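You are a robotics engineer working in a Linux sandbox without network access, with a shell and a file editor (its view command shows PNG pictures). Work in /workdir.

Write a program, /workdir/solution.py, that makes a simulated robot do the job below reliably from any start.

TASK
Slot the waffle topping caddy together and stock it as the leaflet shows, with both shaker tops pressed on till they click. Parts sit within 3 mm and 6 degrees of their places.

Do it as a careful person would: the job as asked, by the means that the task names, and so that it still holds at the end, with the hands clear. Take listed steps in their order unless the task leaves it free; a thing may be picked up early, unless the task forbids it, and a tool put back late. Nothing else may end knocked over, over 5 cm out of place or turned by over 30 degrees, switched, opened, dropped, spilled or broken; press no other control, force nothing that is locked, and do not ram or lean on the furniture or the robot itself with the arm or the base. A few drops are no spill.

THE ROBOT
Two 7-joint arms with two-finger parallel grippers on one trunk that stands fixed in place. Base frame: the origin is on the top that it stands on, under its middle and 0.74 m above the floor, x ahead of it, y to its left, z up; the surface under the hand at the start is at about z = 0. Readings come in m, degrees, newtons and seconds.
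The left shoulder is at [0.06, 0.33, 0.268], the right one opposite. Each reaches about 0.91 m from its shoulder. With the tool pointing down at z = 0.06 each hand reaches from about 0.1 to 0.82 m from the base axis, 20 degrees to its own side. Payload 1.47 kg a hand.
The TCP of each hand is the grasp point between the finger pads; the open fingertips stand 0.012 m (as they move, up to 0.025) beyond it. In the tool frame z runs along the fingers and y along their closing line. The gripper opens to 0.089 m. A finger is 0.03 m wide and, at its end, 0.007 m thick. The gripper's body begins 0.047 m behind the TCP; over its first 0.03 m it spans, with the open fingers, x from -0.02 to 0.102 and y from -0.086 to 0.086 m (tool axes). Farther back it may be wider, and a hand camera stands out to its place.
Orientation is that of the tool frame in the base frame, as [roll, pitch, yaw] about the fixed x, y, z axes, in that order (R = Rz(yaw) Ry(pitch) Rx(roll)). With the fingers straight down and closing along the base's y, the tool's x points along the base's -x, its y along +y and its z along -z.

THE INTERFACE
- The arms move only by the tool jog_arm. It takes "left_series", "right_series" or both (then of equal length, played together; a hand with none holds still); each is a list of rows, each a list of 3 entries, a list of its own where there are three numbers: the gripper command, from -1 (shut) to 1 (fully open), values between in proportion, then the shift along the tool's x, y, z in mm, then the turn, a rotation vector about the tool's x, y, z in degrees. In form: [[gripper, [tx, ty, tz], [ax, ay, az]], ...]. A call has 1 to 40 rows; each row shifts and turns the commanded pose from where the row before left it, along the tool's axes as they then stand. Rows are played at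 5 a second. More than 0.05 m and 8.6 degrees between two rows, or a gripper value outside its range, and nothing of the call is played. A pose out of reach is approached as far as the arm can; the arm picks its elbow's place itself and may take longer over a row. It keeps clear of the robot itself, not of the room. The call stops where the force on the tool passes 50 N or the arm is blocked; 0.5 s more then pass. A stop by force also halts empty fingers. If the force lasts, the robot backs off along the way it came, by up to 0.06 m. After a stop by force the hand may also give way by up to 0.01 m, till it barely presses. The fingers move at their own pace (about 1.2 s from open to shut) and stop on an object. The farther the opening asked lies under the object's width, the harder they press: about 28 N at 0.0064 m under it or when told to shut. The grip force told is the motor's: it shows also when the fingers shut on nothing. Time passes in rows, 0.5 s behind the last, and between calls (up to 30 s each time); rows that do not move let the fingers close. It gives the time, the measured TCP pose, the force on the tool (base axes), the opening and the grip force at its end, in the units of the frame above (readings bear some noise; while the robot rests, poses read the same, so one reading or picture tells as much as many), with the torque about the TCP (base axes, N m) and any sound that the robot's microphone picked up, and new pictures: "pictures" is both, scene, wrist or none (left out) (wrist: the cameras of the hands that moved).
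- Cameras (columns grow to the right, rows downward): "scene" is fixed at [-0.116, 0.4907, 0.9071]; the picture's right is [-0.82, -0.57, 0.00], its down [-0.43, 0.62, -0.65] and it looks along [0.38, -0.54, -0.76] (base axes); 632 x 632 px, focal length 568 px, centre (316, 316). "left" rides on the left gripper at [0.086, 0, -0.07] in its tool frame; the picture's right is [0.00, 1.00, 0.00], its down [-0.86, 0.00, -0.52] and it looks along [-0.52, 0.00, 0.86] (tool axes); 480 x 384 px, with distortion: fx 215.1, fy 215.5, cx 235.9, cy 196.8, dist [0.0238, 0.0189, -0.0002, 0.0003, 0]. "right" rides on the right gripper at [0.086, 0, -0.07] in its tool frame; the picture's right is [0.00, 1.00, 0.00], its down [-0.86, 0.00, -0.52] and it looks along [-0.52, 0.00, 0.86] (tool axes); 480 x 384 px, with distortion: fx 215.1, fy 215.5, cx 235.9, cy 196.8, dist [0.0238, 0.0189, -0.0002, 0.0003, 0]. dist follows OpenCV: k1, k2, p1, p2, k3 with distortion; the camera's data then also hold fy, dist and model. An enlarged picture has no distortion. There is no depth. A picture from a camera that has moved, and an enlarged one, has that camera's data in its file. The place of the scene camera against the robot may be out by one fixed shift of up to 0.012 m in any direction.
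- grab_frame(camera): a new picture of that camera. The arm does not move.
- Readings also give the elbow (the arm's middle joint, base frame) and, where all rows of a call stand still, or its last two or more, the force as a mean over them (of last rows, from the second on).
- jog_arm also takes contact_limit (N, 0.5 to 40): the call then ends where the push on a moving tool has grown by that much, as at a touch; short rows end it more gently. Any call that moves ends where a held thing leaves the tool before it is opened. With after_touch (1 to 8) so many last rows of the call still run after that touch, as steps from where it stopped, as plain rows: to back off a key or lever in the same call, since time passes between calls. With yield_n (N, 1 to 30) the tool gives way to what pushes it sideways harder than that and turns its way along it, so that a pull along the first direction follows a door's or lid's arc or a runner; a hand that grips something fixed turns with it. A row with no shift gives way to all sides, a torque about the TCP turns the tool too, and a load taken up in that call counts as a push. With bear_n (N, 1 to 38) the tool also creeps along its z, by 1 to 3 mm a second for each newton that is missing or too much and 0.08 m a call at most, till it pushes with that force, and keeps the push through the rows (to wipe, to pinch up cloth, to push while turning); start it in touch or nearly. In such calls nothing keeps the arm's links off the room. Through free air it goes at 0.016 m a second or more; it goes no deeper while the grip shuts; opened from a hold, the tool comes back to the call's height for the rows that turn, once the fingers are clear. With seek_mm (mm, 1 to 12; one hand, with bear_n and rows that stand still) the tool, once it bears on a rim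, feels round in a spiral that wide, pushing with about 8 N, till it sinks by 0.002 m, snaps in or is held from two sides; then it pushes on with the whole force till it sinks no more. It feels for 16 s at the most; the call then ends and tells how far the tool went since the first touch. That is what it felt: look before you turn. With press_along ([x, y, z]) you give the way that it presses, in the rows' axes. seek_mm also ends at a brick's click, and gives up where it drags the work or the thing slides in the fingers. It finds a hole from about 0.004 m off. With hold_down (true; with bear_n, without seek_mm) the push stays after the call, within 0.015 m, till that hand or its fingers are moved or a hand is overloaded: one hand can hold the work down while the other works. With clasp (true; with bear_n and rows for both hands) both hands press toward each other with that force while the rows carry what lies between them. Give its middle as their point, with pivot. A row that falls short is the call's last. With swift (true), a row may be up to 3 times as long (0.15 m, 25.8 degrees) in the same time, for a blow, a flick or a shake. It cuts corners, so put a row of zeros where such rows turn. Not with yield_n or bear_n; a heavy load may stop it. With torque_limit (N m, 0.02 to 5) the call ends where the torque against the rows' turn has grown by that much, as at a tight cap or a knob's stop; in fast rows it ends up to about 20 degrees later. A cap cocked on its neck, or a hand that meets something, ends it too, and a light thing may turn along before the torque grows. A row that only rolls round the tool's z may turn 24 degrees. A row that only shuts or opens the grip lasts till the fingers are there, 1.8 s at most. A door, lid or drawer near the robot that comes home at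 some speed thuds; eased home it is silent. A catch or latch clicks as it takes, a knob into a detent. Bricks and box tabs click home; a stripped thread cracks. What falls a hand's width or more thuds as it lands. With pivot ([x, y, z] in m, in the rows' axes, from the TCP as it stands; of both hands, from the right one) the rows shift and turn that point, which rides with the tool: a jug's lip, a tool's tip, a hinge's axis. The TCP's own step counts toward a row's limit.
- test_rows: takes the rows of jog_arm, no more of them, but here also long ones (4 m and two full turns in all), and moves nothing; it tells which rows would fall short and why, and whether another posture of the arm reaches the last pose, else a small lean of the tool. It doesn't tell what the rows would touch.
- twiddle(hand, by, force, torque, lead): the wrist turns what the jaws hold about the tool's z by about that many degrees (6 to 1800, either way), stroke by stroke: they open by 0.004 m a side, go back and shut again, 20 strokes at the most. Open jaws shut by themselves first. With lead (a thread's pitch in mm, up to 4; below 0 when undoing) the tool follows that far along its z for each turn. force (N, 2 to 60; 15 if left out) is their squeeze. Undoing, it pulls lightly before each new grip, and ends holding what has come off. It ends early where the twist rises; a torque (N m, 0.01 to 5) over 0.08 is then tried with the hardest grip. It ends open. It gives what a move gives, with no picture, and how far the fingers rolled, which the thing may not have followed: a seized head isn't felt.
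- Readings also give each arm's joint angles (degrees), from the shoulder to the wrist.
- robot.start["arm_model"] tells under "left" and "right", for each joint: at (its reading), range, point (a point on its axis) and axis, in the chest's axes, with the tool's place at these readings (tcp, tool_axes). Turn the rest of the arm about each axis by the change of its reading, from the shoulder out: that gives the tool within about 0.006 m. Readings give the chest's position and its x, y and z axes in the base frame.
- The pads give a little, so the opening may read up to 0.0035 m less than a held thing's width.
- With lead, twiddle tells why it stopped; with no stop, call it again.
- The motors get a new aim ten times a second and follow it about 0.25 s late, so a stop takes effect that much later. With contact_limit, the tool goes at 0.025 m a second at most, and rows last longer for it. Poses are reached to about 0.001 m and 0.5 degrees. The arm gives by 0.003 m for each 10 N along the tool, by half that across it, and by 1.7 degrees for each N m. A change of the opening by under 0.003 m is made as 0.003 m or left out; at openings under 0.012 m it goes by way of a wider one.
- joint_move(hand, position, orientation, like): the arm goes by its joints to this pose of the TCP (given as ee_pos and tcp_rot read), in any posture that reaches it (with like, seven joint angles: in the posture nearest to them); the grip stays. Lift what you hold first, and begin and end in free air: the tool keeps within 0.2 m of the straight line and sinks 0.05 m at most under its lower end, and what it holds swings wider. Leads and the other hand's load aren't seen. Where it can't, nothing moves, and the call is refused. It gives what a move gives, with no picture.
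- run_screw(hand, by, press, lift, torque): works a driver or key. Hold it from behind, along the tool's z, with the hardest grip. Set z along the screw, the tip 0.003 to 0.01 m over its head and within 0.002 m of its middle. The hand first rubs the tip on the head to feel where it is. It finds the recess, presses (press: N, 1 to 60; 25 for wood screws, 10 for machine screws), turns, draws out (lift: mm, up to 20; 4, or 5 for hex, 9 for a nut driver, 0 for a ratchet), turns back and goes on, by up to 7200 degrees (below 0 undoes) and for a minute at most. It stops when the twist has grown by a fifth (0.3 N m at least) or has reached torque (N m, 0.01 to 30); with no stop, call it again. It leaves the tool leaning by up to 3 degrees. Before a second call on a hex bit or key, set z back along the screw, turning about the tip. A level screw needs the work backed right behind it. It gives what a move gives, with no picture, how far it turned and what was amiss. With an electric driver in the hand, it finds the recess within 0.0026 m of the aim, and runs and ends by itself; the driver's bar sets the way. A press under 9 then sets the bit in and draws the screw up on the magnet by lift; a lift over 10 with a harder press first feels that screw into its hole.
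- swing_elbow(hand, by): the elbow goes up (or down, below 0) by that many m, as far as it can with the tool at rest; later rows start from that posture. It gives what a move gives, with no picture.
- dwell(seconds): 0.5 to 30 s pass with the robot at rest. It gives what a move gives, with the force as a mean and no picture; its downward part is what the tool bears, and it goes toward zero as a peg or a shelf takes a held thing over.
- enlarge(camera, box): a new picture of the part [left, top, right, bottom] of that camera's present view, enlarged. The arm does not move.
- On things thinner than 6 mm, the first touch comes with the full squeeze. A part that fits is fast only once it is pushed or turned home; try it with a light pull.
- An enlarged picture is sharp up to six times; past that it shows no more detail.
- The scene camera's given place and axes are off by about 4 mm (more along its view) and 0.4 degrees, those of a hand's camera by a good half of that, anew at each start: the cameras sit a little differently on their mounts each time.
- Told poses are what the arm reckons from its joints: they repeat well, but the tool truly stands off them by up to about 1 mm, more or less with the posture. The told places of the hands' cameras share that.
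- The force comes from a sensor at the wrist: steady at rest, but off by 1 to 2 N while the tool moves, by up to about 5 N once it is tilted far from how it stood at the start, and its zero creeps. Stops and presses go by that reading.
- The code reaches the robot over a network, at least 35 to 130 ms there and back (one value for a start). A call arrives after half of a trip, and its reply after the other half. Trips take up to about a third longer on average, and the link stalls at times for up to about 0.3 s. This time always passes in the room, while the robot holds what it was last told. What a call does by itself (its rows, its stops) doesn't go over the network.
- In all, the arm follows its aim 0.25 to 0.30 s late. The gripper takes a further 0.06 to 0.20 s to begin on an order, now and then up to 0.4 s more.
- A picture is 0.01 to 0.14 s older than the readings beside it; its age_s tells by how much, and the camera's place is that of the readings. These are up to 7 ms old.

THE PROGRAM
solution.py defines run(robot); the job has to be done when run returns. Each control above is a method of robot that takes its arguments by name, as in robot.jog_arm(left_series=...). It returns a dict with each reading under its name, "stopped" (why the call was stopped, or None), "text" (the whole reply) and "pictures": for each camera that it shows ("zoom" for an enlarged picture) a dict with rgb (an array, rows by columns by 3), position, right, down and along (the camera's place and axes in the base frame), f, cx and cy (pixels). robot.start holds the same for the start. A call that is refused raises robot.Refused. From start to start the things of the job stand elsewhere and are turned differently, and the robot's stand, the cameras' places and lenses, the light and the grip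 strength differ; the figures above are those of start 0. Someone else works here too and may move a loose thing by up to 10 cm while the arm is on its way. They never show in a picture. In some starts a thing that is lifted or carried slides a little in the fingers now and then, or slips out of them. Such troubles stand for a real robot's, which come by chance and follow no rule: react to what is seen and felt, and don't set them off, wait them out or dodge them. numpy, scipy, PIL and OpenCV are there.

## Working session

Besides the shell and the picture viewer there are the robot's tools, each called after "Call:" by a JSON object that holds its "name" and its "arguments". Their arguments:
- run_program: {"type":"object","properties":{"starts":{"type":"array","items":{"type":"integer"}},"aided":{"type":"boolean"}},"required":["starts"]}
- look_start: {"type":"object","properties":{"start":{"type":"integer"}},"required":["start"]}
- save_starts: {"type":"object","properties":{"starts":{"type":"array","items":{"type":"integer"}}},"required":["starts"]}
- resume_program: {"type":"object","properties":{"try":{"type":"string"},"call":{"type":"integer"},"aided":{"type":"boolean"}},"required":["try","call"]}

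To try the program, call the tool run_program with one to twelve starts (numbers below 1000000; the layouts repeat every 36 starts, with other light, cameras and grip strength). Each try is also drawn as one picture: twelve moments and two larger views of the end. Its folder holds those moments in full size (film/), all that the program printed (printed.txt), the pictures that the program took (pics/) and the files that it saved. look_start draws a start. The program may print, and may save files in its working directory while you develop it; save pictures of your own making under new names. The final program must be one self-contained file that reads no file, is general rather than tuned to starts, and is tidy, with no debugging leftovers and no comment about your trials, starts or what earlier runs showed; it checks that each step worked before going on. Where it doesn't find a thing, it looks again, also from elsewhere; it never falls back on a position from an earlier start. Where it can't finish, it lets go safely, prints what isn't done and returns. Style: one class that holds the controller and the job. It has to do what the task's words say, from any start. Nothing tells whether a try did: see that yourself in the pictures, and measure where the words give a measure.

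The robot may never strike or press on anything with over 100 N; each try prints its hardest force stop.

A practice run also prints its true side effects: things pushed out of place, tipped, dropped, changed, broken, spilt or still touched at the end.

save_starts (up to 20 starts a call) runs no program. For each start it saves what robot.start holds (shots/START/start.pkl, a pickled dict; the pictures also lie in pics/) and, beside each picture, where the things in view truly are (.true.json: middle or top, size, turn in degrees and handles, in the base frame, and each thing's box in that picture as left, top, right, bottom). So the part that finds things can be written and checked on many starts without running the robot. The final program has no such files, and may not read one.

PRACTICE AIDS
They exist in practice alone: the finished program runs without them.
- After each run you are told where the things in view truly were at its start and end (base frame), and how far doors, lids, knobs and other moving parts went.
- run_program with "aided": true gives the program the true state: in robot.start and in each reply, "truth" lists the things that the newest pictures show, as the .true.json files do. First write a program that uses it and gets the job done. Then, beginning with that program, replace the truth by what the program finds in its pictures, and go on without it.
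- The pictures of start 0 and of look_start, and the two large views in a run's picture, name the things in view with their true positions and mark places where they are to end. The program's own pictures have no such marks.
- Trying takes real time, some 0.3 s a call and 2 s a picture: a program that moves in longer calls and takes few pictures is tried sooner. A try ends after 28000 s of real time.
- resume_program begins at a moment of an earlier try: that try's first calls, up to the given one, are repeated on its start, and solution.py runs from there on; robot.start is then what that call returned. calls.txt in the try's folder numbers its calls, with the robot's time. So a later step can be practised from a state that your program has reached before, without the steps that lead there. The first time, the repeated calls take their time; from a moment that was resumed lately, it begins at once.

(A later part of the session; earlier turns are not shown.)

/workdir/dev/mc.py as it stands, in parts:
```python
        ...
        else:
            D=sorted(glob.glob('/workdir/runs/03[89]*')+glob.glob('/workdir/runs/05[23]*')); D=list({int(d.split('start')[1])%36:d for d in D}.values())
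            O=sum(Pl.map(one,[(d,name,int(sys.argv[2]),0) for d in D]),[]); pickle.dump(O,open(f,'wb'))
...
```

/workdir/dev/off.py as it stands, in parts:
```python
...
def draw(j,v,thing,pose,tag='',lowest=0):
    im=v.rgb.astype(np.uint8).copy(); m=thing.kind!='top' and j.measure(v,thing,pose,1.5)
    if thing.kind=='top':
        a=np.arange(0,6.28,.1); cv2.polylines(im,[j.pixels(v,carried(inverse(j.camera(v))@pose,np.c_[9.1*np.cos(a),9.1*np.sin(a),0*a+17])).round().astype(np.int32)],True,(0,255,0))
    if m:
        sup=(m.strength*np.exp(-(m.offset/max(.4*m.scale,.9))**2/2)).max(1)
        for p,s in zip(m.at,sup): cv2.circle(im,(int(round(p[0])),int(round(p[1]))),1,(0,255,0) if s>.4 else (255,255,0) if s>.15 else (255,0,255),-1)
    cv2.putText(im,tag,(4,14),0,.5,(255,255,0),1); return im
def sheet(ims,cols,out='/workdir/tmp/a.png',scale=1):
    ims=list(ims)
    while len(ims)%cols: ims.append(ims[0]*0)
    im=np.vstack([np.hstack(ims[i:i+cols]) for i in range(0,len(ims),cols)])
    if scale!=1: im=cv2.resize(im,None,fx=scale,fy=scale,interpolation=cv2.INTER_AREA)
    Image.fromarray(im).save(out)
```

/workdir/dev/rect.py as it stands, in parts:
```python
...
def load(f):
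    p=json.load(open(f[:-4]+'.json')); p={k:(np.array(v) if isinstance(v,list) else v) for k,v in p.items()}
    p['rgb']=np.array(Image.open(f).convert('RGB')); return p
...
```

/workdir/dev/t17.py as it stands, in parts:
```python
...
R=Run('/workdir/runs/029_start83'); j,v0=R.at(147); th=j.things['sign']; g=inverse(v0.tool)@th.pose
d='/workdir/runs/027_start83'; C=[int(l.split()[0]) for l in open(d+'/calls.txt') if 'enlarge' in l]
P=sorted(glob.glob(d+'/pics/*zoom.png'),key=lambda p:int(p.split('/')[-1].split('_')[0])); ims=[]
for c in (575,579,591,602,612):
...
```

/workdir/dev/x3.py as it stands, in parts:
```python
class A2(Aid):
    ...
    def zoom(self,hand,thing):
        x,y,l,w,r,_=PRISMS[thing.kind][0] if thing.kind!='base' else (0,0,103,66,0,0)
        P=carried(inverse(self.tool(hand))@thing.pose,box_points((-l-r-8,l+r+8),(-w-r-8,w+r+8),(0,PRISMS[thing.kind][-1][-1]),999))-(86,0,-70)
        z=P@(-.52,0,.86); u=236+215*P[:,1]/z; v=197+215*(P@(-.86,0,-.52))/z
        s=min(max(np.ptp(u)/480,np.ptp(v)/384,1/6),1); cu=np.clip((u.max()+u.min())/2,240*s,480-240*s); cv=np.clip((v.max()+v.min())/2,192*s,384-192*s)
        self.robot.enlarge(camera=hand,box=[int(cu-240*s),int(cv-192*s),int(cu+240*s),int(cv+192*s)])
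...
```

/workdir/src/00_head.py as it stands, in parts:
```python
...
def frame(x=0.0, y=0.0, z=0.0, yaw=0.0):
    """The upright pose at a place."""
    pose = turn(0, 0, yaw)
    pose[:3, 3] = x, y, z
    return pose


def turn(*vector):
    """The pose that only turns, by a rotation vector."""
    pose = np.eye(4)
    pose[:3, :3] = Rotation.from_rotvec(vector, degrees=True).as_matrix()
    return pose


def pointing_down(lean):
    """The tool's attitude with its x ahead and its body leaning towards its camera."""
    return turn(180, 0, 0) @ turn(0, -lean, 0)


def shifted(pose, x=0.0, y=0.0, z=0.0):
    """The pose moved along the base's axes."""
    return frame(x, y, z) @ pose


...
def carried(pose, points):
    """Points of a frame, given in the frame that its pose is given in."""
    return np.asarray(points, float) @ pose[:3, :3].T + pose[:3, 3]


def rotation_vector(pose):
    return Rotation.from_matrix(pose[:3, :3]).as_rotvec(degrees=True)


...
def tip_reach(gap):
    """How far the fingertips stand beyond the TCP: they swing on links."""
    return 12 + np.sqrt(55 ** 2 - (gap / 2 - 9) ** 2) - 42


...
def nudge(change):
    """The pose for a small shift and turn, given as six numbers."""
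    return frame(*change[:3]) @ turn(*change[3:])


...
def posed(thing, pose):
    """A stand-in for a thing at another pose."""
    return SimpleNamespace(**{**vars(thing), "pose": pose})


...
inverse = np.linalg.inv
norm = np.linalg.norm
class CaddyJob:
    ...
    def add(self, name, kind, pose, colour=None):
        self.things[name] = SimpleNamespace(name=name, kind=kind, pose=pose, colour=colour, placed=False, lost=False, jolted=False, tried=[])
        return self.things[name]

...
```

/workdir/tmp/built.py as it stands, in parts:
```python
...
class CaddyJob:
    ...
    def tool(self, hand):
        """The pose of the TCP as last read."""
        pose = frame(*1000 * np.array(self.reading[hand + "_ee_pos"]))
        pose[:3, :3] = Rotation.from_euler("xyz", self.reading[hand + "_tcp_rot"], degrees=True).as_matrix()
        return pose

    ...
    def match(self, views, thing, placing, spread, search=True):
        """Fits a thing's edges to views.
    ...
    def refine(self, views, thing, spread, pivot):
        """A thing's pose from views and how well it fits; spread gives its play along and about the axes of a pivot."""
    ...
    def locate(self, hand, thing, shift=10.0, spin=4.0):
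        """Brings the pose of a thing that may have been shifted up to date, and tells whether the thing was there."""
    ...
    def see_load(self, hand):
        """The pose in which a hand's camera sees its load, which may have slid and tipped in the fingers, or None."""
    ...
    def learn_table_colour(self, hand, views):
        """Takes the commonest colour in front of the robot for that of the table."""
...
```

View /workdir/tmp/p185.png

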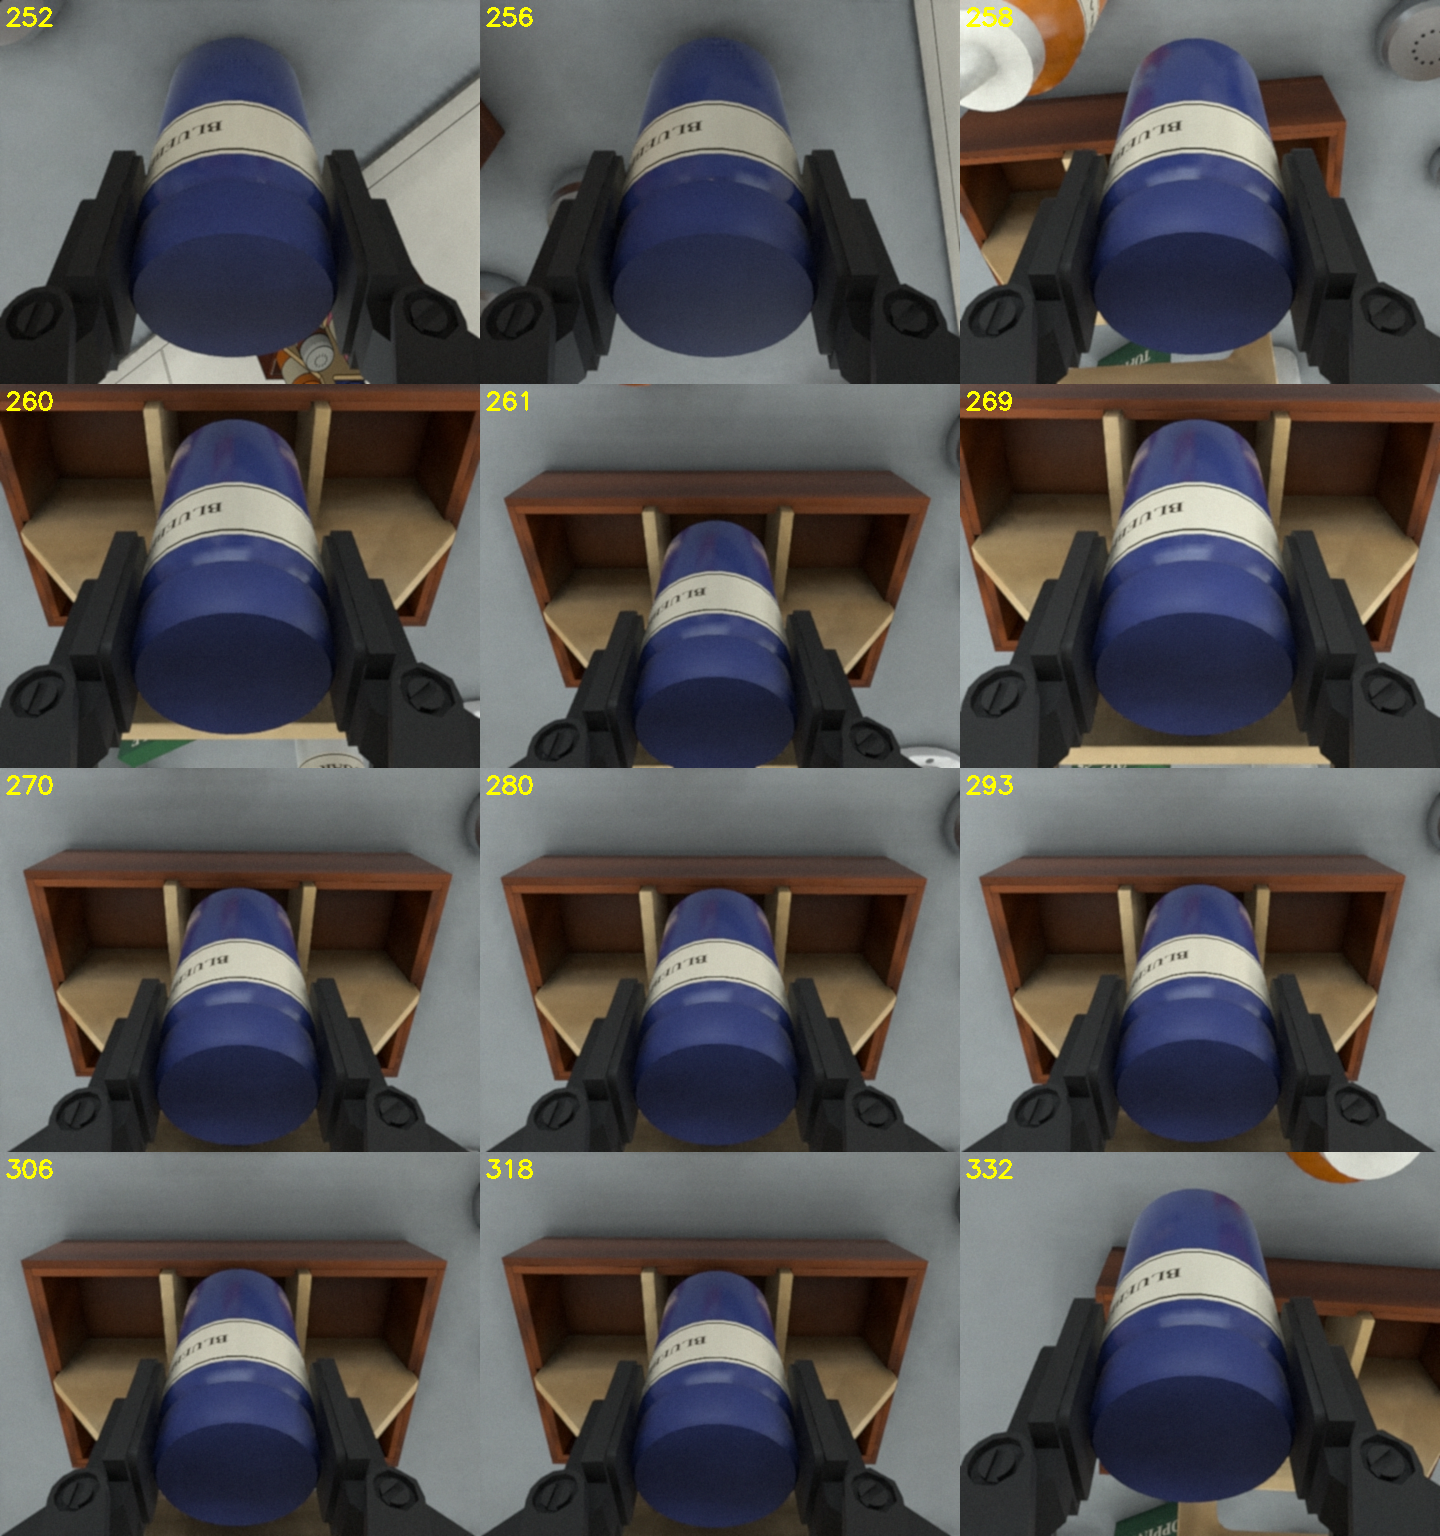

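```bash
cd /workdir; ls dev; cat dev/rv.py; cat dev/x_rec.py; ls runs/059_start185/pics | head -12; cat $(ls runs/059_start185/pics/*zoom.json | head -1)
```

```text
awk.py
bright.py
build.py
cal.py
calls.py
col.py
cont.py
data.py
db.py
drops.py
ed.py
ev.py
hand.py
lay.py
layouts.pkl
mc.py
mkl.py
mont.py
off.py
pc.py
rect.py
ring.py
rv.py
s.sh
sil.py
sm.py
st.py
sv.py
t1.py
t10.py
t11.py
t12.py
t13.py
t14.py
t15.py
t16.py
t17.py
t18.py
t19.py
t2.py
t20.py
t21.py
t22.py
t23.py
t24.py
t25.py
t26.py
t27.py
t28.py
t29.py
t3.py
t30.py
t31.py
t32.py
t4.py
t5.py
t6.py
t7.py
t8.py
t9.py
tile.py
v1.py
v2.py
x1.py
x10.py
x11.py
x2.py
x3.py
x4.py
x5.py
x6.py
x7.py
x8.py
x9.py
x_aid.py
x_lay.py
x_lays.py
x_parts.py
x_rec.py
"""replay helpers: R=Run(dir); j,v=R.at(n)"""
exec(open('/workdir/dev/off.py').read())
import copy as _copy
class Run:
    def __init__(s,d):
        s.d=d; s.st,s.C=loadrun(d); s.STATE,s.FITS=pickle.load(open(d+'/state.pkl','rb'))
        s.E=[(i,c) for i,c in enumerate(s.C) if c[0]=='enlarge']
    def at(s,n):
        i,c=s.E[n]; j=job(s.st); things,me,tc,gap=s.STATE[n]
        j.things=_copy.deepcopy(things); j.mount_error=_copy.deepcopy(me); j.table_colour=tc
        for k in range(i,-1,-1):
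            if isinstance(s.C[k][2],dict) and 'left_ee_pos' in s.C[k][2] and s.C[k][0] not in('enlarge','test_rows'): j.reading=s.C[k][2]; break
        j.hand=c[1]['camera']; v=j.view(j.hand,rgb(c[2]['pictures']['zoom'])); v.gap=gap; v.truth=c[2].get('truth') or []; v.n=n
        return j,v
    def fits(s,n): return [f for f in s.FITS if f[0]==n]
def truth_of(v,thing,pose):
    c=[t for t in v.truth if NAMES.get(t['name'])==thing.kind.replace('capped','shaker')]
    if not c: return None
    return min(c,key=lambda t:norm(np.array(t['centre'])*1000-carried(pose,(0,0,height_of(thing.kind)/2))))
import time as _time, pickle as _pickle
_LOG=[]
def LOG(*a):
    _LOG.append(' '.join(str(x) for x in a))
    with open('log.txt','a') as f: f.write(_LOG[-1]+'\n')
def _strip(r):
    r=dict(r)
    if r.get('pictures'): r['pictures']={k:{a:b for a,b in p.items() if a!='rgb'} for k,p in r['pictures'].items()}
    return r
class Rec:
    def __init__(s,robot): s.robot=robot; s.start=robot.start; s.Refused=robot.Refused; s.calls=[]; s.t=_time.time()
    def __getattr__(s,name):
        f=getattr(s.robot,name)
        def call(**k):
            t=_time.time()
            try: r=f(**k)
            except s.Refused as e:
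                s.calls.append((name,k,str(e),_time.time()-t,len(_LOG))); LOG('REFUSED',name,str(e)[:150]); raise
            s.calls.append((name,k,_strip(r),_time.time()-t,len(_LOG))); return r
        return call
    def save(s):
        _pickle.dump((_strip(s.start),s.calls),open('rec.pkl','wb'))
        T={}
        for c in s.calls: T[c[0]]=T.get(c[0],0)+c[3]
        LOG('WALL',round(_time.time()-s.t),{k:(sum(c[0]==k for c in s.calls),round(v)) for k,v in T.items()})
000_left.json
000_left.png
000_right.json
000_right.png
000_scene.json
000_scene.png
006_zoom.json
006_zoom.png
009_zoom.json
009_zoom.png
011_zoom.json
011_zoom.png
{"position": [0.4596, 0.4746, 0.5095], "right": [0.3432, -0.9393, -0.0051], "down": [-0.8973, -0.3293, 0.2939], "along": [-0.2778, -0.0962, -0.9558], "f": 221.8, "cx": 236.5, "cy": 196.2, "age_s": 0.129}
```

```bash
cd /workdir; cat dev/off.py; cat dev/x_aid.py dev/x5.py; cat > dev/plain.py <<'E'
"""views of a plain run, rebuilt from its pictures"""
import glob,json,cv2,numpy as np,pickle
from types import SimpleNamespace
exec(open('/workdir/dev/off.py').read())
def pic(p):
    d=json.load(open(p[:-4]+'.json')); d['rgb']=cv2.imread(p)[...,::-1].copy(); return d
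class Plain:
    def __init__(s,name):
        s.d='/workdir/runs/'+name
        s.C=[int(l.split()[0]) for l in open(s.d+'/calls.txt') if 'enlarge' in l]
        s.P=sorted(glob.glob(s.d+'/pics/*zoom.png'),key=lambda p:int(p.split('/')[-1].split('_')[0]))
    def pic(s,call): return pic(s.P[s.C.index(call)])
E
python - <<'E'
exec(open('/workdir/dev/plain.py').read())
R=Plain('059_start185')
for c in (252,256,258,260,269,279,292,305,317,332,359,361):
    p=R.pic(c); print(c,np.round(np.array(p['position'])*1000,1),p['along'],p['f'],p['cx'],p['cy'])
E
```

```text
"""offline helpers"""
import sys; sys.path.insert(0,"/workdir/dev")
import sys,os,glob,pickle,subprocess,numpy as np,cv2,types
from PIL import Image
np.set_printoptions(precision=2,suppress=True,linewidth=200)
src=''.join(open(f).read() for f in sorted(glob.glob('/workdir/src/*.py')))
exec(compile(src,'/workdir/tmp/built.py','exec'),globals()); open('/workdir/tmp/built.py','w').write(src)
exec(open('/workdir/dev/x_aid.py').read(),globals())
COL={'base':'brown','divider':'wood','board':'wood','sign':'green','cinnamon':'brown','strawberry':'red','caramel':'orange','sprinkles':'pink','blueberry':'blue'}
def loadrun(d):
    st,C=pickle.load(open(d+'/rec.pkl','rb'))
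    F=sorted(glob.glob(d+'/pics/*.png'),key=lambda f:int(f.split('/')[-1].split('_')[0]))
    for h in st['pictures']: st['pictures'][h]['rgb']=np.array(Image.open(f'{d}/pics/000_{h}.png').convert('RGB'))
    F=[f for f in F if not f.split('/')[-1].startswith('000')]; k=0
    for c in C:
        if isinstance(c[2],dict) and c[2].get('pictures'):
            for p in c[2]['pictures'].values():
                if k<len(F): p['file']=F[k]
                k+=1
    return st,C
def rgb(p):
    p=dict(p); p['rgb']=np.array(Image.open(p['file']).convert('RGB')); return p
def job(st,cls=None):
    return (cls or CaddyJob)(types.SimpleNamespace(start=st))
def draw(j,v,thing,pose,tag='',lowest=0):
    im=v.rgb.astype(np.uint8).copy(); m=thing.kind!='top' and j.measure(v,thing,pose,1.5)
    if thing.kind=='top':
        a=np.arange(0,6.28,.1); cv2.polylines(im,[j.pixels(v,carried(inverse(j.camera(v))@pose,np.c_[9.1*np.cos(a),9.1*np.sin(a),0*a+17])).round().astype(np.int32)],True,(0,255,0))
    if m:
        sup=(m.strength*np.exp(-(m.offset/max(.4*m.scale,.9))**2/2)).max(1)
        for p,s in zip(m.at,sup): cv2.circle(im,(int(round(p[0])),int(round(p[1]))),1,(0,255,0) if s>.4 else (255,255,0) if s>.15 else (255,0,255),-1)
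    cv2.putText(im,tag,(4,14),0,.5,(255,255,0),1); return im
def sheet(ims,cols,out='/workdir/tmp/a.png',scale=1):
    ims=list(ims)
    while len(ims)%cols: ims.append(ims[0]*0)
    im=np.vstack([np.hstack(ims[i:i+cols]) for i in range(0,len(ims),cols)])
    if scale!=1: im=cv2.resize(im,None,fx=scale,fy=scale,interpolation=cv2.INTER_AREA)
    Image.fromarray(im).save(out)
NAMES={'cross divider':'divider','handle board':'board','toppings sign':'sign','shaker top':'top','caddy base':'base','divider rest':'rest','leaflet':'leaflet',
 'sugar shaker':'shaker','cinnamon shaker':'shaker','strawberry sauce bottle':'bottle','caramel sauce bottle':'bottle','sprinkles jar':'jar','blueberry jar':'jar'}
def tpose(t): return frame(t['centre'][0]*1000,t['centre'][1]*1000,t['foot_top_z'][0]*1000,t['yaw'])
import traceback as _tb
def _r(a,n=1): return np.round(np.asarray(a,float),n).tolist()
class Dev(CaddyJob):
    """logs only; the truth is never used for acting"""
    T=[]
    def L(self,*a): LOG(f"{self.reading['time_s']:.0f}",*a)
    def look(self,hand,points=None):
        v=super().look(hand,points); self.T=self.robot.calls[-1][2].get('truth') or []
        v.n=sum(c[0]=='enlarge' for c in self.robot.calls)-1
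        STATE[v.n]=(_copy.deepcopy(self.things),_copy.deepcopy(self.mount_error),dict(self.table_colour),v.gap); return v
    def terr(self,thing,pose):
        c=[t for t in self.T if NAMES.get(t['name'])==thing.kind.replace('capped','shaker')]
        if not c: return ''
        mid=carried(pose,(0,0,{'bottle':130,'capped':86}.get(thing.kind,height_of(thing.kind))/2))
        t=min(c,key=lambda t:norm(np.array(t['centre'])*1000-mid)); e=(mid-np.array(t['centre'])*1000)@self.tool(self.hand)[:3,:3]
        return f"err {_r(e)}"+(f" {wrapped(bearing(pose[:,0])-t['yaw'],180):.1f}" if thing.kind not in ROUND else '')+(f" TILT {t['tilt']}" if t['tilt'] else '')
    def refine(self,views,thing,spread,pivot):
        p,q=super().refine(views,thing,spread,pivot); d=inverse(thing.pose)@p; view=views[0]
        if len(views)>1: return p,q
        FITS.append((view.n,thing.name,thing.pose,spread,pivot,p,q))
        self.L(f" #{view.n}",view.hand[0],'held' if self.load[view.hand] is thing else 'see',thing.name,f"q{q:.2f} d",_r(d[:3,3]),_r(rotation_vector(d)),self.terr(thing,p)); return p,q
    def examine(self,views,thing,guesses):
        s,p=super().examine(views,thing,guesses); EX.append(([v.n for v in views],thing.name,guesses,s,p))
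        self.L('EXAMINE',thing.name,[v.n for v in views],len(guesses),f'{s:.2f} slant {slant(p):.0f}',_r(middle_of(thing.kind,p),0),self.terr(thing,p)); return s,p
    def calibrate(self,hand):
        super().calibrate(hand); e=self.mount_error[hand]; self.L('CAL',hand,hand in self.calibrated,_r(e[:3,3],2),_r(rotation_vector(e),2))
    def choose(self,thing,goals,hands):
        o=super().choose(thing,goals,hands)
        self.L('CHOOSE',thing.name,o and (o.hand,round(float(o.cost),1),o.spin,'grasp',o.index,_r(o.goal[:2,3],0)),_r(thing.pose[:2,3],0)); return o
    def lower(self,hand,depth,stride,limit):
        z=self.aim[hand][2,3]; f=super().lower(hand,depth,stride,limit); t=self.load[hand]
        self.L('  lower',round(depth,1),limit,'free' if f else f'STOP after {z-self.tool(hand)[2,3]:.1f}',t and f'foot {t.pose[2,3]:.1f}' or f'z {self.tool(hand)[2,3]:.1f}'); return f
    def move(self,hand,way,stride=40.,**o):
        try: return super().move(hand,way,stride,**o)
        finally:
            r=self.reading; h=[l for l in r['text'].split('\n') if l.startswith('heard')]
            if 'bear_n' in o or h or (r['stopped'] and 'changed by as much' not in r['stopped']): self.L('  move',o,h,r[hand+'_contact_force'],round(self.tool(hand)[2,3],1),(r['stopped'] or '')[:110])
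    def let_go(self):
        self.L('TROUBLE',_tb.format_exc().strip().split('\n')[-1]); super().let_go()
    def search(self,thing): self.L('SEARCH',thing.name); super().search(thing)
    def fit(self,thing): super().fit(thing); self.L('DONE',thing.name)
    def low_way(self,hand,end):
        W=super().low_way(hand,end); t=self.load[hand]; dz=t.pose[2,3]-self.tool(hand)[2,3]
        self.L('  LOW',self.reaches(hand,W),[round(p[2,3]+dz) for p in W]); return W
    def drag(self,thing):
        p=thing.pose; super().drag(thing); self.L('FREE-DRAG',thing.name,_r((thing.pose-p)[:2,3],0))
    def free(self,thing): self.L('FREE',thing.name); super().free(thing)
    def sight(self,hand,thing,anchor,seat): self.goal=super().sight(hand,thing,anchor,seat); return self.goal
    def insert(self,hand,thing,anchor,seat):
        super().insert(hand,thing,anchor,seat); e=inverse(self.goal[0])@self.tool(hand)@inverse(self.goal[1]); self.L('  MISS',thing.name,_r(e[:3,3]),_r(rotation_vector(e)))
    def park(self,hand):
        if 'sign' in self.things and self.things['sign'].placed and not getattr(self,'ended',0):
            self.ended=1; self.overlook(self.hand,self.things['base'].pose); self.look_at(self.hand,self.things['base'],30); LOG('END',self.T)
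        super().park(hand)
import copy as _copy
STATE={}; FITS=[]; EX=[]
def run(robot):
    robot=Rec(robot); j=Dev(robot)
    import builtins; pr=builtins.print
    globals()['print']=lambda *a:(LOG('PRINT',*a),None if a[0].startswith('Trying') else pr(*a))
    try: j.work()
    except Exception as e: LOG(_tb.format_exc()[-1500:]); pr('CRASH',repr(e))
    _pickle.dump((STATE,FITS),open('state.pkl','wb')); _pickle.dump((EX,j.bare_table),open('ex.pkl','wb')); robot.save()
252 [ 436.6 -165.7  147.1] [0.3653, -0.365, -0.8564] 451.4 238.8 98.9
256 [ 500.2 -112.1  159.5] [-0.1303, -0.4984, -0.857] 451.4 238.8 98.9
258 [ 506.2 -126.9  225.5] [-0.519, 0.0028, -0.8548] 446.6 238.8 98.9
260 [435.8 -90.6 213.6] [-0.5188, -0.0446, -0.8537] 443.8 238.8 96.5
269 [421.3 -90.4 217.7] [-0.4318, -0.0499, -0.9006] 444.5 239.8 96.3
279 [420. -91. 218.] [-0.4301, -0.0491, -0.9014] 444.5 237.7 96.3
292 [413.  -88.7 219.5] [-0.4056, -0.0579, -0.9122] 443.8 236.8 96.5
305 [407.5 -86.1 219.6] [-0.4014, -0.0641, -0.9136] 443.8 236.8 94.4
317 [405.6 -83.1 219.3] [-0.4142, -0.0743, -0.9071] 445.6 237.7 95.0
332 [455.4  -9.  239.6] [-0.4068, -0.1033, -0.9077] 445.6 237.7 95.0
359 [465.1 -15.4 225.3] [-0.4999, -0.1302, -0.8562] 449.5 248.0 96.1
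361 [418.4 -81.7 212.9] [-0.5064, -0.0888, -0.8578] 447.0 246.9 94.7
```

Call:
{"name": "save_starts", "arguments": {"starts": [185,173,192,191]}}

```text
shots/185: start.pkl, pics/000_scene.true.json, pics/000_right.true.json, pics/000_left.true.json
shots/173: start.pkl, pics/000_scene.true.json, pics/000_right.true.json, pics/000_left.true.json
shots/192: start.pkl, pics/000_scene.true.json, pics/000_right.true.json, pics/000_left.true.json
shots/191: start.pkl, pics/000_scene.true.json, pics/000_right.true.json, pics/000_left.true.json
```

```bash
cd /workdir; cat >> dev/plain.py <<'E'
def setup(name,base,hand):
    R=Plain(name); st=pickle.load(open('/workdir/shots/%s/start.pkl'%name.split('start')[1],'rb')); j=job(st)
    def view(c,gap):
        v=j.view(hand,R.pic(c)); v.gap=gap; return v
    j.learn_table_colour(hand,[view(c,89) for c in (R.C[:4] if hand=='left' else R.C[4:12])])
    j.add('base','base',frame(*base[:2],0,base[2]),'brown'); j.hand=hand
    return R,j,view
def calib(j,views):
    b=j.things['base']; h=j.hand
    def placing(v): return b.pose@frame(*v[:2],0,v[2]), j.mount_error[h]@nudge(v[3:])
    for _ in range(3):
        v,q=j.match(views,b,placing,(5,5,2,3,3,3,.3,.3,.3),search=False); b.pose,j.mount_error[h]=placing(v)
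    print('cal',q,j.mount_error[h][:3,3],rotation_vector(j.mount_error[h]))
E
cat > /tmp/a.py <<'E'
exec(open('/workdir/dev/plain.py').read())
R=Plain('059_start185')
for c in (5,16,69,106,252): print(c,R.pic(c)['f'],R.pic(c)['rgb'].mean((0,1)))
R,j,view=setup('059_start185',(310,-103,-85),'right')
calib(j,[view(c,20) for c in range(69,97,3)])
g=frame(z=53)@pointing_down(0)@frame(z=-tip_reach(48))
t=j.add('blueberry jar','jar',frame(),'blue'); j.load['right']=t
ims=[]
for c in (252,256,258,260,269,279):
    v=view(c,47); t.pose=v.tool@inverse(g); pivot=t.pose@frame(z=53)
    for sag,slide,pitch,odds in ((0,6,2,1),(0,12,12,.76),(16,10,20,.72)):
        p,q=j.refine([v],posed(t,shifted(t.pose,z=-sag)),(slide,1,slide+2,0,pitch,0),pivot); d=inverse(t.pose)@p
        print(c,sag,slide,'q %.2f'%q,d[:3,3],rotation_vector(d))
        if c in(252,258,260): ims.append(draw(j,v,t,p,f'{c} {q:.2f}'))
sheet(ims,3)
E
python /tmp/a.py
```

```text
5 221.8 [115.83 112.88 110.83]
16 221.8 [134.51 130.88 124.55]
69 412.6 [110.86 101.84  94.21]
106 509.3 [95.17 79.71 71.45]
252 451.4 [90.16 92.88 96.47]
cal 0.8159794224442155 [-0.58 -0.15  1.03] [-0.03  0.81 -0.63]
252 0 6 q 0.45 [-0.77  0.15  1.09] [0.  0.9 0. ]
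252 0 12 q 0.45 [-0.81  0.15  1.18] [0.   0.98 0.  ]
252 16 10 q 0.37 [ -8.04  -0.23 -14.78] [0.   8.61 0.  ]
256 0 6 q 0.46 [-1.06  0.16  0.89] [0.   0.98 0.  ]
256 0 12 q 0.45 [-1.36  0.09 -0.91] [-0.  -1.9  0. ]
256 16 10 q 0.38 [ -7.6   -0.05 -12.97] [-0.    9.15  0.  ]
258 0 6 q 0.52 [-0.75  0.09  1.1 ] [ 0.    0.91 -0.  ]
258 0 12 q 0.48 [-1.03  0.03 -0.7 ] [ 0.   -1.96 -0.  ]
258 16 10 q 0.37 [-6.25  0.03 -9.06] [0.   9.68 0.  ]
260 0 6 q 0.50 [-0.82  0.14  0.98] [-0.    0.85 -0.  ]
260 0 12 q 0.47 [-1.03  0.04 -0.61] [-0.   -1.92 -0.  ]
260 16 10 q 0.38 [ -6.76   0.1  -10.63] [-0.    9.34 -0.  ]
269 0 6 q 0.52 [-0.88  0.09  1.07] [0.   1.02 0.  ]
269 0 12 q 0.49 [-1.29  0.07 -0.78] [-0.   -1.85  0.  ]
269 16 10 q 0.38 [ -7.31  -0.05 -11.76] [-0.    9.25  0.  ]
279 0 6 q 0.48 [-1.69  0.01 -0.68] [ 0.   -1.33  0.  ]
279 0 12 q 0.51 [-1.37  0.1   1.08] [0.   1.46 0.  ]
279 16 10 q 0.38 [ -7.98  -0.23 -12.34] [-0.    9.65 -0.  ]
```

View /workdir/tmp/a.png

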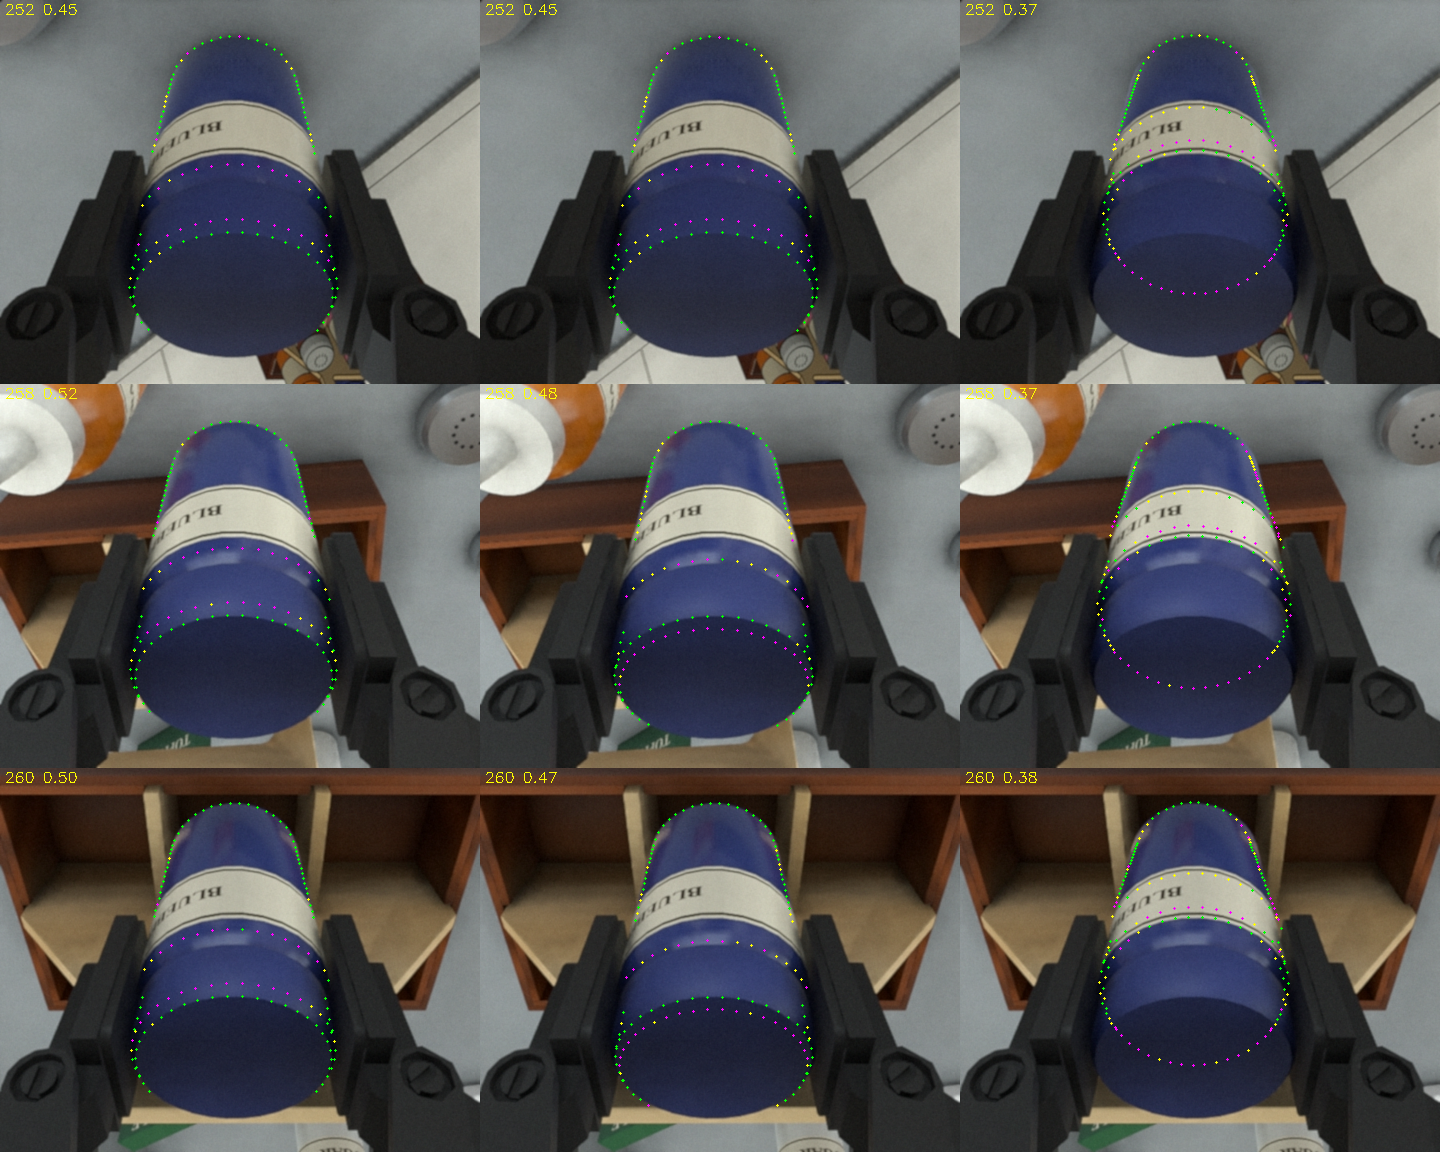

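```bash
cd /workdir; cat > /tmp/a.py <<'E'
exec(open('/workdir/dev/plain.py').read())
R,j,view=setup('059_start185',(310,-103,-85),'right')
calib(j,[view(c,20) for c in range(69,97,3)])
g=frame(z=53)@pointing_down(0)@frame(z=-tip_reach(48))
t=j.add('blueberry jar','jar',frame(498,-227,0),'blue')
for c in (245,247):
    v=view(c,68); j.look_at=lambda *a:v; print(j.locate('right',t),t.pose[:3,3])
v=view(252,47); print('rel',carried(inverse(v.tool@inverse(g)),t.pose[:3,3]))
j.load['right']=t
rng=np.random.default_rng(0)
for c in (252,256,258,260,269,279):
    v=view(c,47); j.look_at=lambda *a:v; out=[]
    for k in range(14):
        nom=v.tool@inverse(g); t.pose=nom@frame(rng.normal(0,1.2),0,rng.normal(0,.7))@turn(0,rng.normal(0,1.5)*(c>252),0)
        p=j.see_load('right'); d=inverse(nom)@p; out.append('(%.1f %.1f %.1f)'%(d[0,3],d[2,3],rotation_vector(d)[1]))
    print(c,*out)
E
python /tmp/a.py
python - <<'E'
exec(open('/workdir/dev/plain.py').read())
for n in ('058_start173','059_start192','059_start191'):
    R=Plain(n); print(n); P=np.array([R.pic(c)['position'] for c in R.C])*1000
    for i,c in enumerate(R.C):
        if c>130 and np.sum(norm(P[max(i-8,0):i+9]-P[i],axis=1)<25)>=8: p=R.pic(c); print(' ',c,P[i],round(np.degrees(np.arccos(-p['along'][2])),1),p['f'])
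E
```

```text
cal 0.8159794224442155 [-0.58 -0.15  1.03] [-0.03  0.81 -0.63]
True [ 496.73 -225.27    0.  ]
True [ 496.94 -225.67    0.  ]
rel [ 1.28 -0.12  0.53]
252 (-0.8 1.1 0.9) (-0.8 1.1 0.9) (-0.8 1.1 0.9) (-0.8 1.1 0.9) (-0.8 1.1 0.9) (-0.8 1.1 0.9) (-0.8 1.1 0.9) (-0.8 1.1 0.9) (-0.8 1.1 0.9) (-0.8 1.1 0.9) (-0.8 1.1 0.9) (-0.7 1.1 0.9) (-0.8 1.1 0.9) (-0.8 1.1 0.9)
256 (-1.1 0.9 1.0) (-1.7 0.9 3.1) (-1.1 0.9 1.0) (-1.1 0.9 1.0) (-1.1 0.9 1.0) (-1.4 -0.9 -1.9) (-1.1 1.0 1.1) (-1.4 -0.9 -1.8) (-1.1 0.9 1.0) (-1.1 0.9 1.0) (-1.1 1.0 1.1) (-1.1 0.9 1.0) (-1.1 0.9 1.0) (-1.4 -0.9 -1.9)
258 (-0.8 1.2 1.0) (-1.1 1.4 3.0) (-0.7 1.1 0.9) (-0.8 1.2 1.0) (-1.0 -0.7 -2.0) (-0.8 1.2 1.0) (-0.8 1.2 1.0) (-0.8 1.2 1.0) (-1.0 -0.7 -1.9) (-0.7 1.2 0.9) (-1.1 1.4 2.9) (-0.8 1.1 1.0) (-0.7 1.2 0.9) (-1.0 -0.7 -1.9)
260 (-1.0 -0.6 -1.9) (-0.8 1.0 0.9) (-0.8 1.0 0.9) (-0.8 1.0 0.9) (-0.8 1.0 0.9) (-0.8 1.0 0.9) (-1.0 -0.6 -2.0) (-0.8 1.0 0.9) (-1.0 -0.6 -1.9) (-1.0 -0.6 -1.9) (-1.0 -0.6 -1.9) (-1.0 -0.6 -1.9) (-0.9 1.1 0.9) (-1.0 -0.6 -1.9)
269 (-0.9 1.1 1.1) (-0.9 1.1 1.0) (-1.3 -0.8 -1.9) (-0.9 1.1 1.0) (-0.9 1.1 1.0) (-0.9 1.1 1.0) (-0.9 1.1 1.0) (-1.3 -0.8 -1.9) (-1.3 -0.7 -1.8) (-0.9 1.1 1.0) (-1.3 -0.7 -1.8) (-0.9 1.1 1.0) (-0.9 1.1 1.0) (-0.9 1.1 1.1)
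279 (-1.7 -0.7 -1.4) (-1.4 1.0 1.4) (-1.7 -0.7 -1.4) (-1.6 -0.7 -1.4) (-1.7 -0.7 -1.4) (-1.3 1.1 1.4) (-1.7 -0.7 -1.4) (-1.4 1.0 1.5) (-1.7 -0.8 -1.4) (-1.7 -0.7 -1.4) (-1.4 1.1 1.5) (-1.7 -0.7 -1.3) (-1.7 -0.7 -1.3) (-1.4 1.0 1.4)
058_start173
  485 [ 161.2 -124.8  216.6] 31.2 501.4
  486 [ 161.2 -124.6  216.6] 31.2 363.6
  498 [ 171.3 -123.1  230.3] 26.3 501.4
  499 [ 171.4 -123.1  230.3] 26.3 386.7
  507 [ 171.8 -124.5  230.6] 26.6 504.4
  508 [ 171.8 -124.5  230.6] 26.6 386.7
  517 [ 172.1 -124.7  231.5] 26.2 501.4
  518 [ 172.1 -124.7  231.4] 26.2 390.3
  529 [ 171.6 -123.5  230.9] 26.5 501.4
  530 [ 171.7 -123.5  230.9] 26.5 386.7
  542 [ 171.7 -124.3  230.2] 26.4 501.4
  543 [ 171.6 -124.3  230.7] 26.5 386.9
059_start192
  331 [441.5 129.7 207.9] 38.3 349.2
  332 [441.5 129.7 207.9] 38.3 357.6
  344 [443.4 131.7 206.1] 39.5 350.4
  345 [443.4 131.7 206. ] 39.5 356.2
  357 [430.9 130.8 217.6] 33.9 338.7
  358 [430.8 130.8 217.9] 33.9 368.4
  366 [432.4 131.1 214. ] 34.9 328.3
  367 [432.3 131.  213.9] 34.9 363.8
  373 [437.5 130.  209.2] 36.9 332.2
  374 [437.4 130.  209.3] 36.9 357.6
059_start191
  185 [388.2  78.4 129.2] 61.0 433.6
  186 [388.1  78.5 129.2] 61.0 224.5
  194 [390.4  79.8 130.5] 60.8 434.1
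  195 [390.4  79.8 130.5] 60.8 226.7
  201 [389.9  79.9 129.8] 61.0 434.2
  202 [389.9  79.9 129.8] 61.0 227.4
  210 [390.5  78.9 130.3] 61.1 435.8
  211 [390.5  78.9 130.3] 61.1 227.9
  218 [391.   79.5 129.9] 61.1 435.8
  219 [390.9  79.6 129.9] 61.1 227.9
  228 [391.3  79.8 130.2] 61.2 435.8
  229 [391.3  79.8 130.1] 61.2 229.1
  308 [316.   14.7 209.2] 11.2 298.6
  309 [316.   14.7 209.2] 11.2 324.8
  316 [317.6  15.1 204.3] 11.5 297.7
  317 [317.6  15.1 204.3] 11.5 316.6
  324 [316.8  14.8 204.4] 11.2 296.6
  325 [316.8  14.8 204.3] 11.2 317.8
  334 [317.3  15.9 204.9] 11.3 298.6
  335 [317.3  15.9 204.9] 11.3 318.8
  346 [317.8  14.7 203.4] 11.6 296.6
  347 [317.8  14.7 203.4] 11.6 316.4
  355 [318.1  16.  203.9] 11.3 297.6
  356 [318.1  16.  203.9] 11.3 316.6
```

```bash
cd /workdir; python - <<'E'
exec(open('/workdir/dev/plain.py').read())
ims=[]
for n,c0,more in (('058_start173',485,(498,543)),('059_start192',331,(357,373)),('059_start191',185,(194,229)),('059_start191',308,(316,356))):
    R=Plain(n); i=R.C.index(c0)
    D=[int(l.split()[0]) for l in open(R.d+'/calls.txt') if 'dwell' in l and int(l.split()[0])<c0][-1]
    g=[c for c in R.C if c>D][1]
    for c in (g,c0,*more):
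        im=R.pic(c)['rgb']; cv2.putText(im,f'{n[-3:]} {c}',(5,25),0,.8,(255,255,0),2); ims.append(im)
sheet(ims,4,scale=.85)
E
```

```text
(no output)
```

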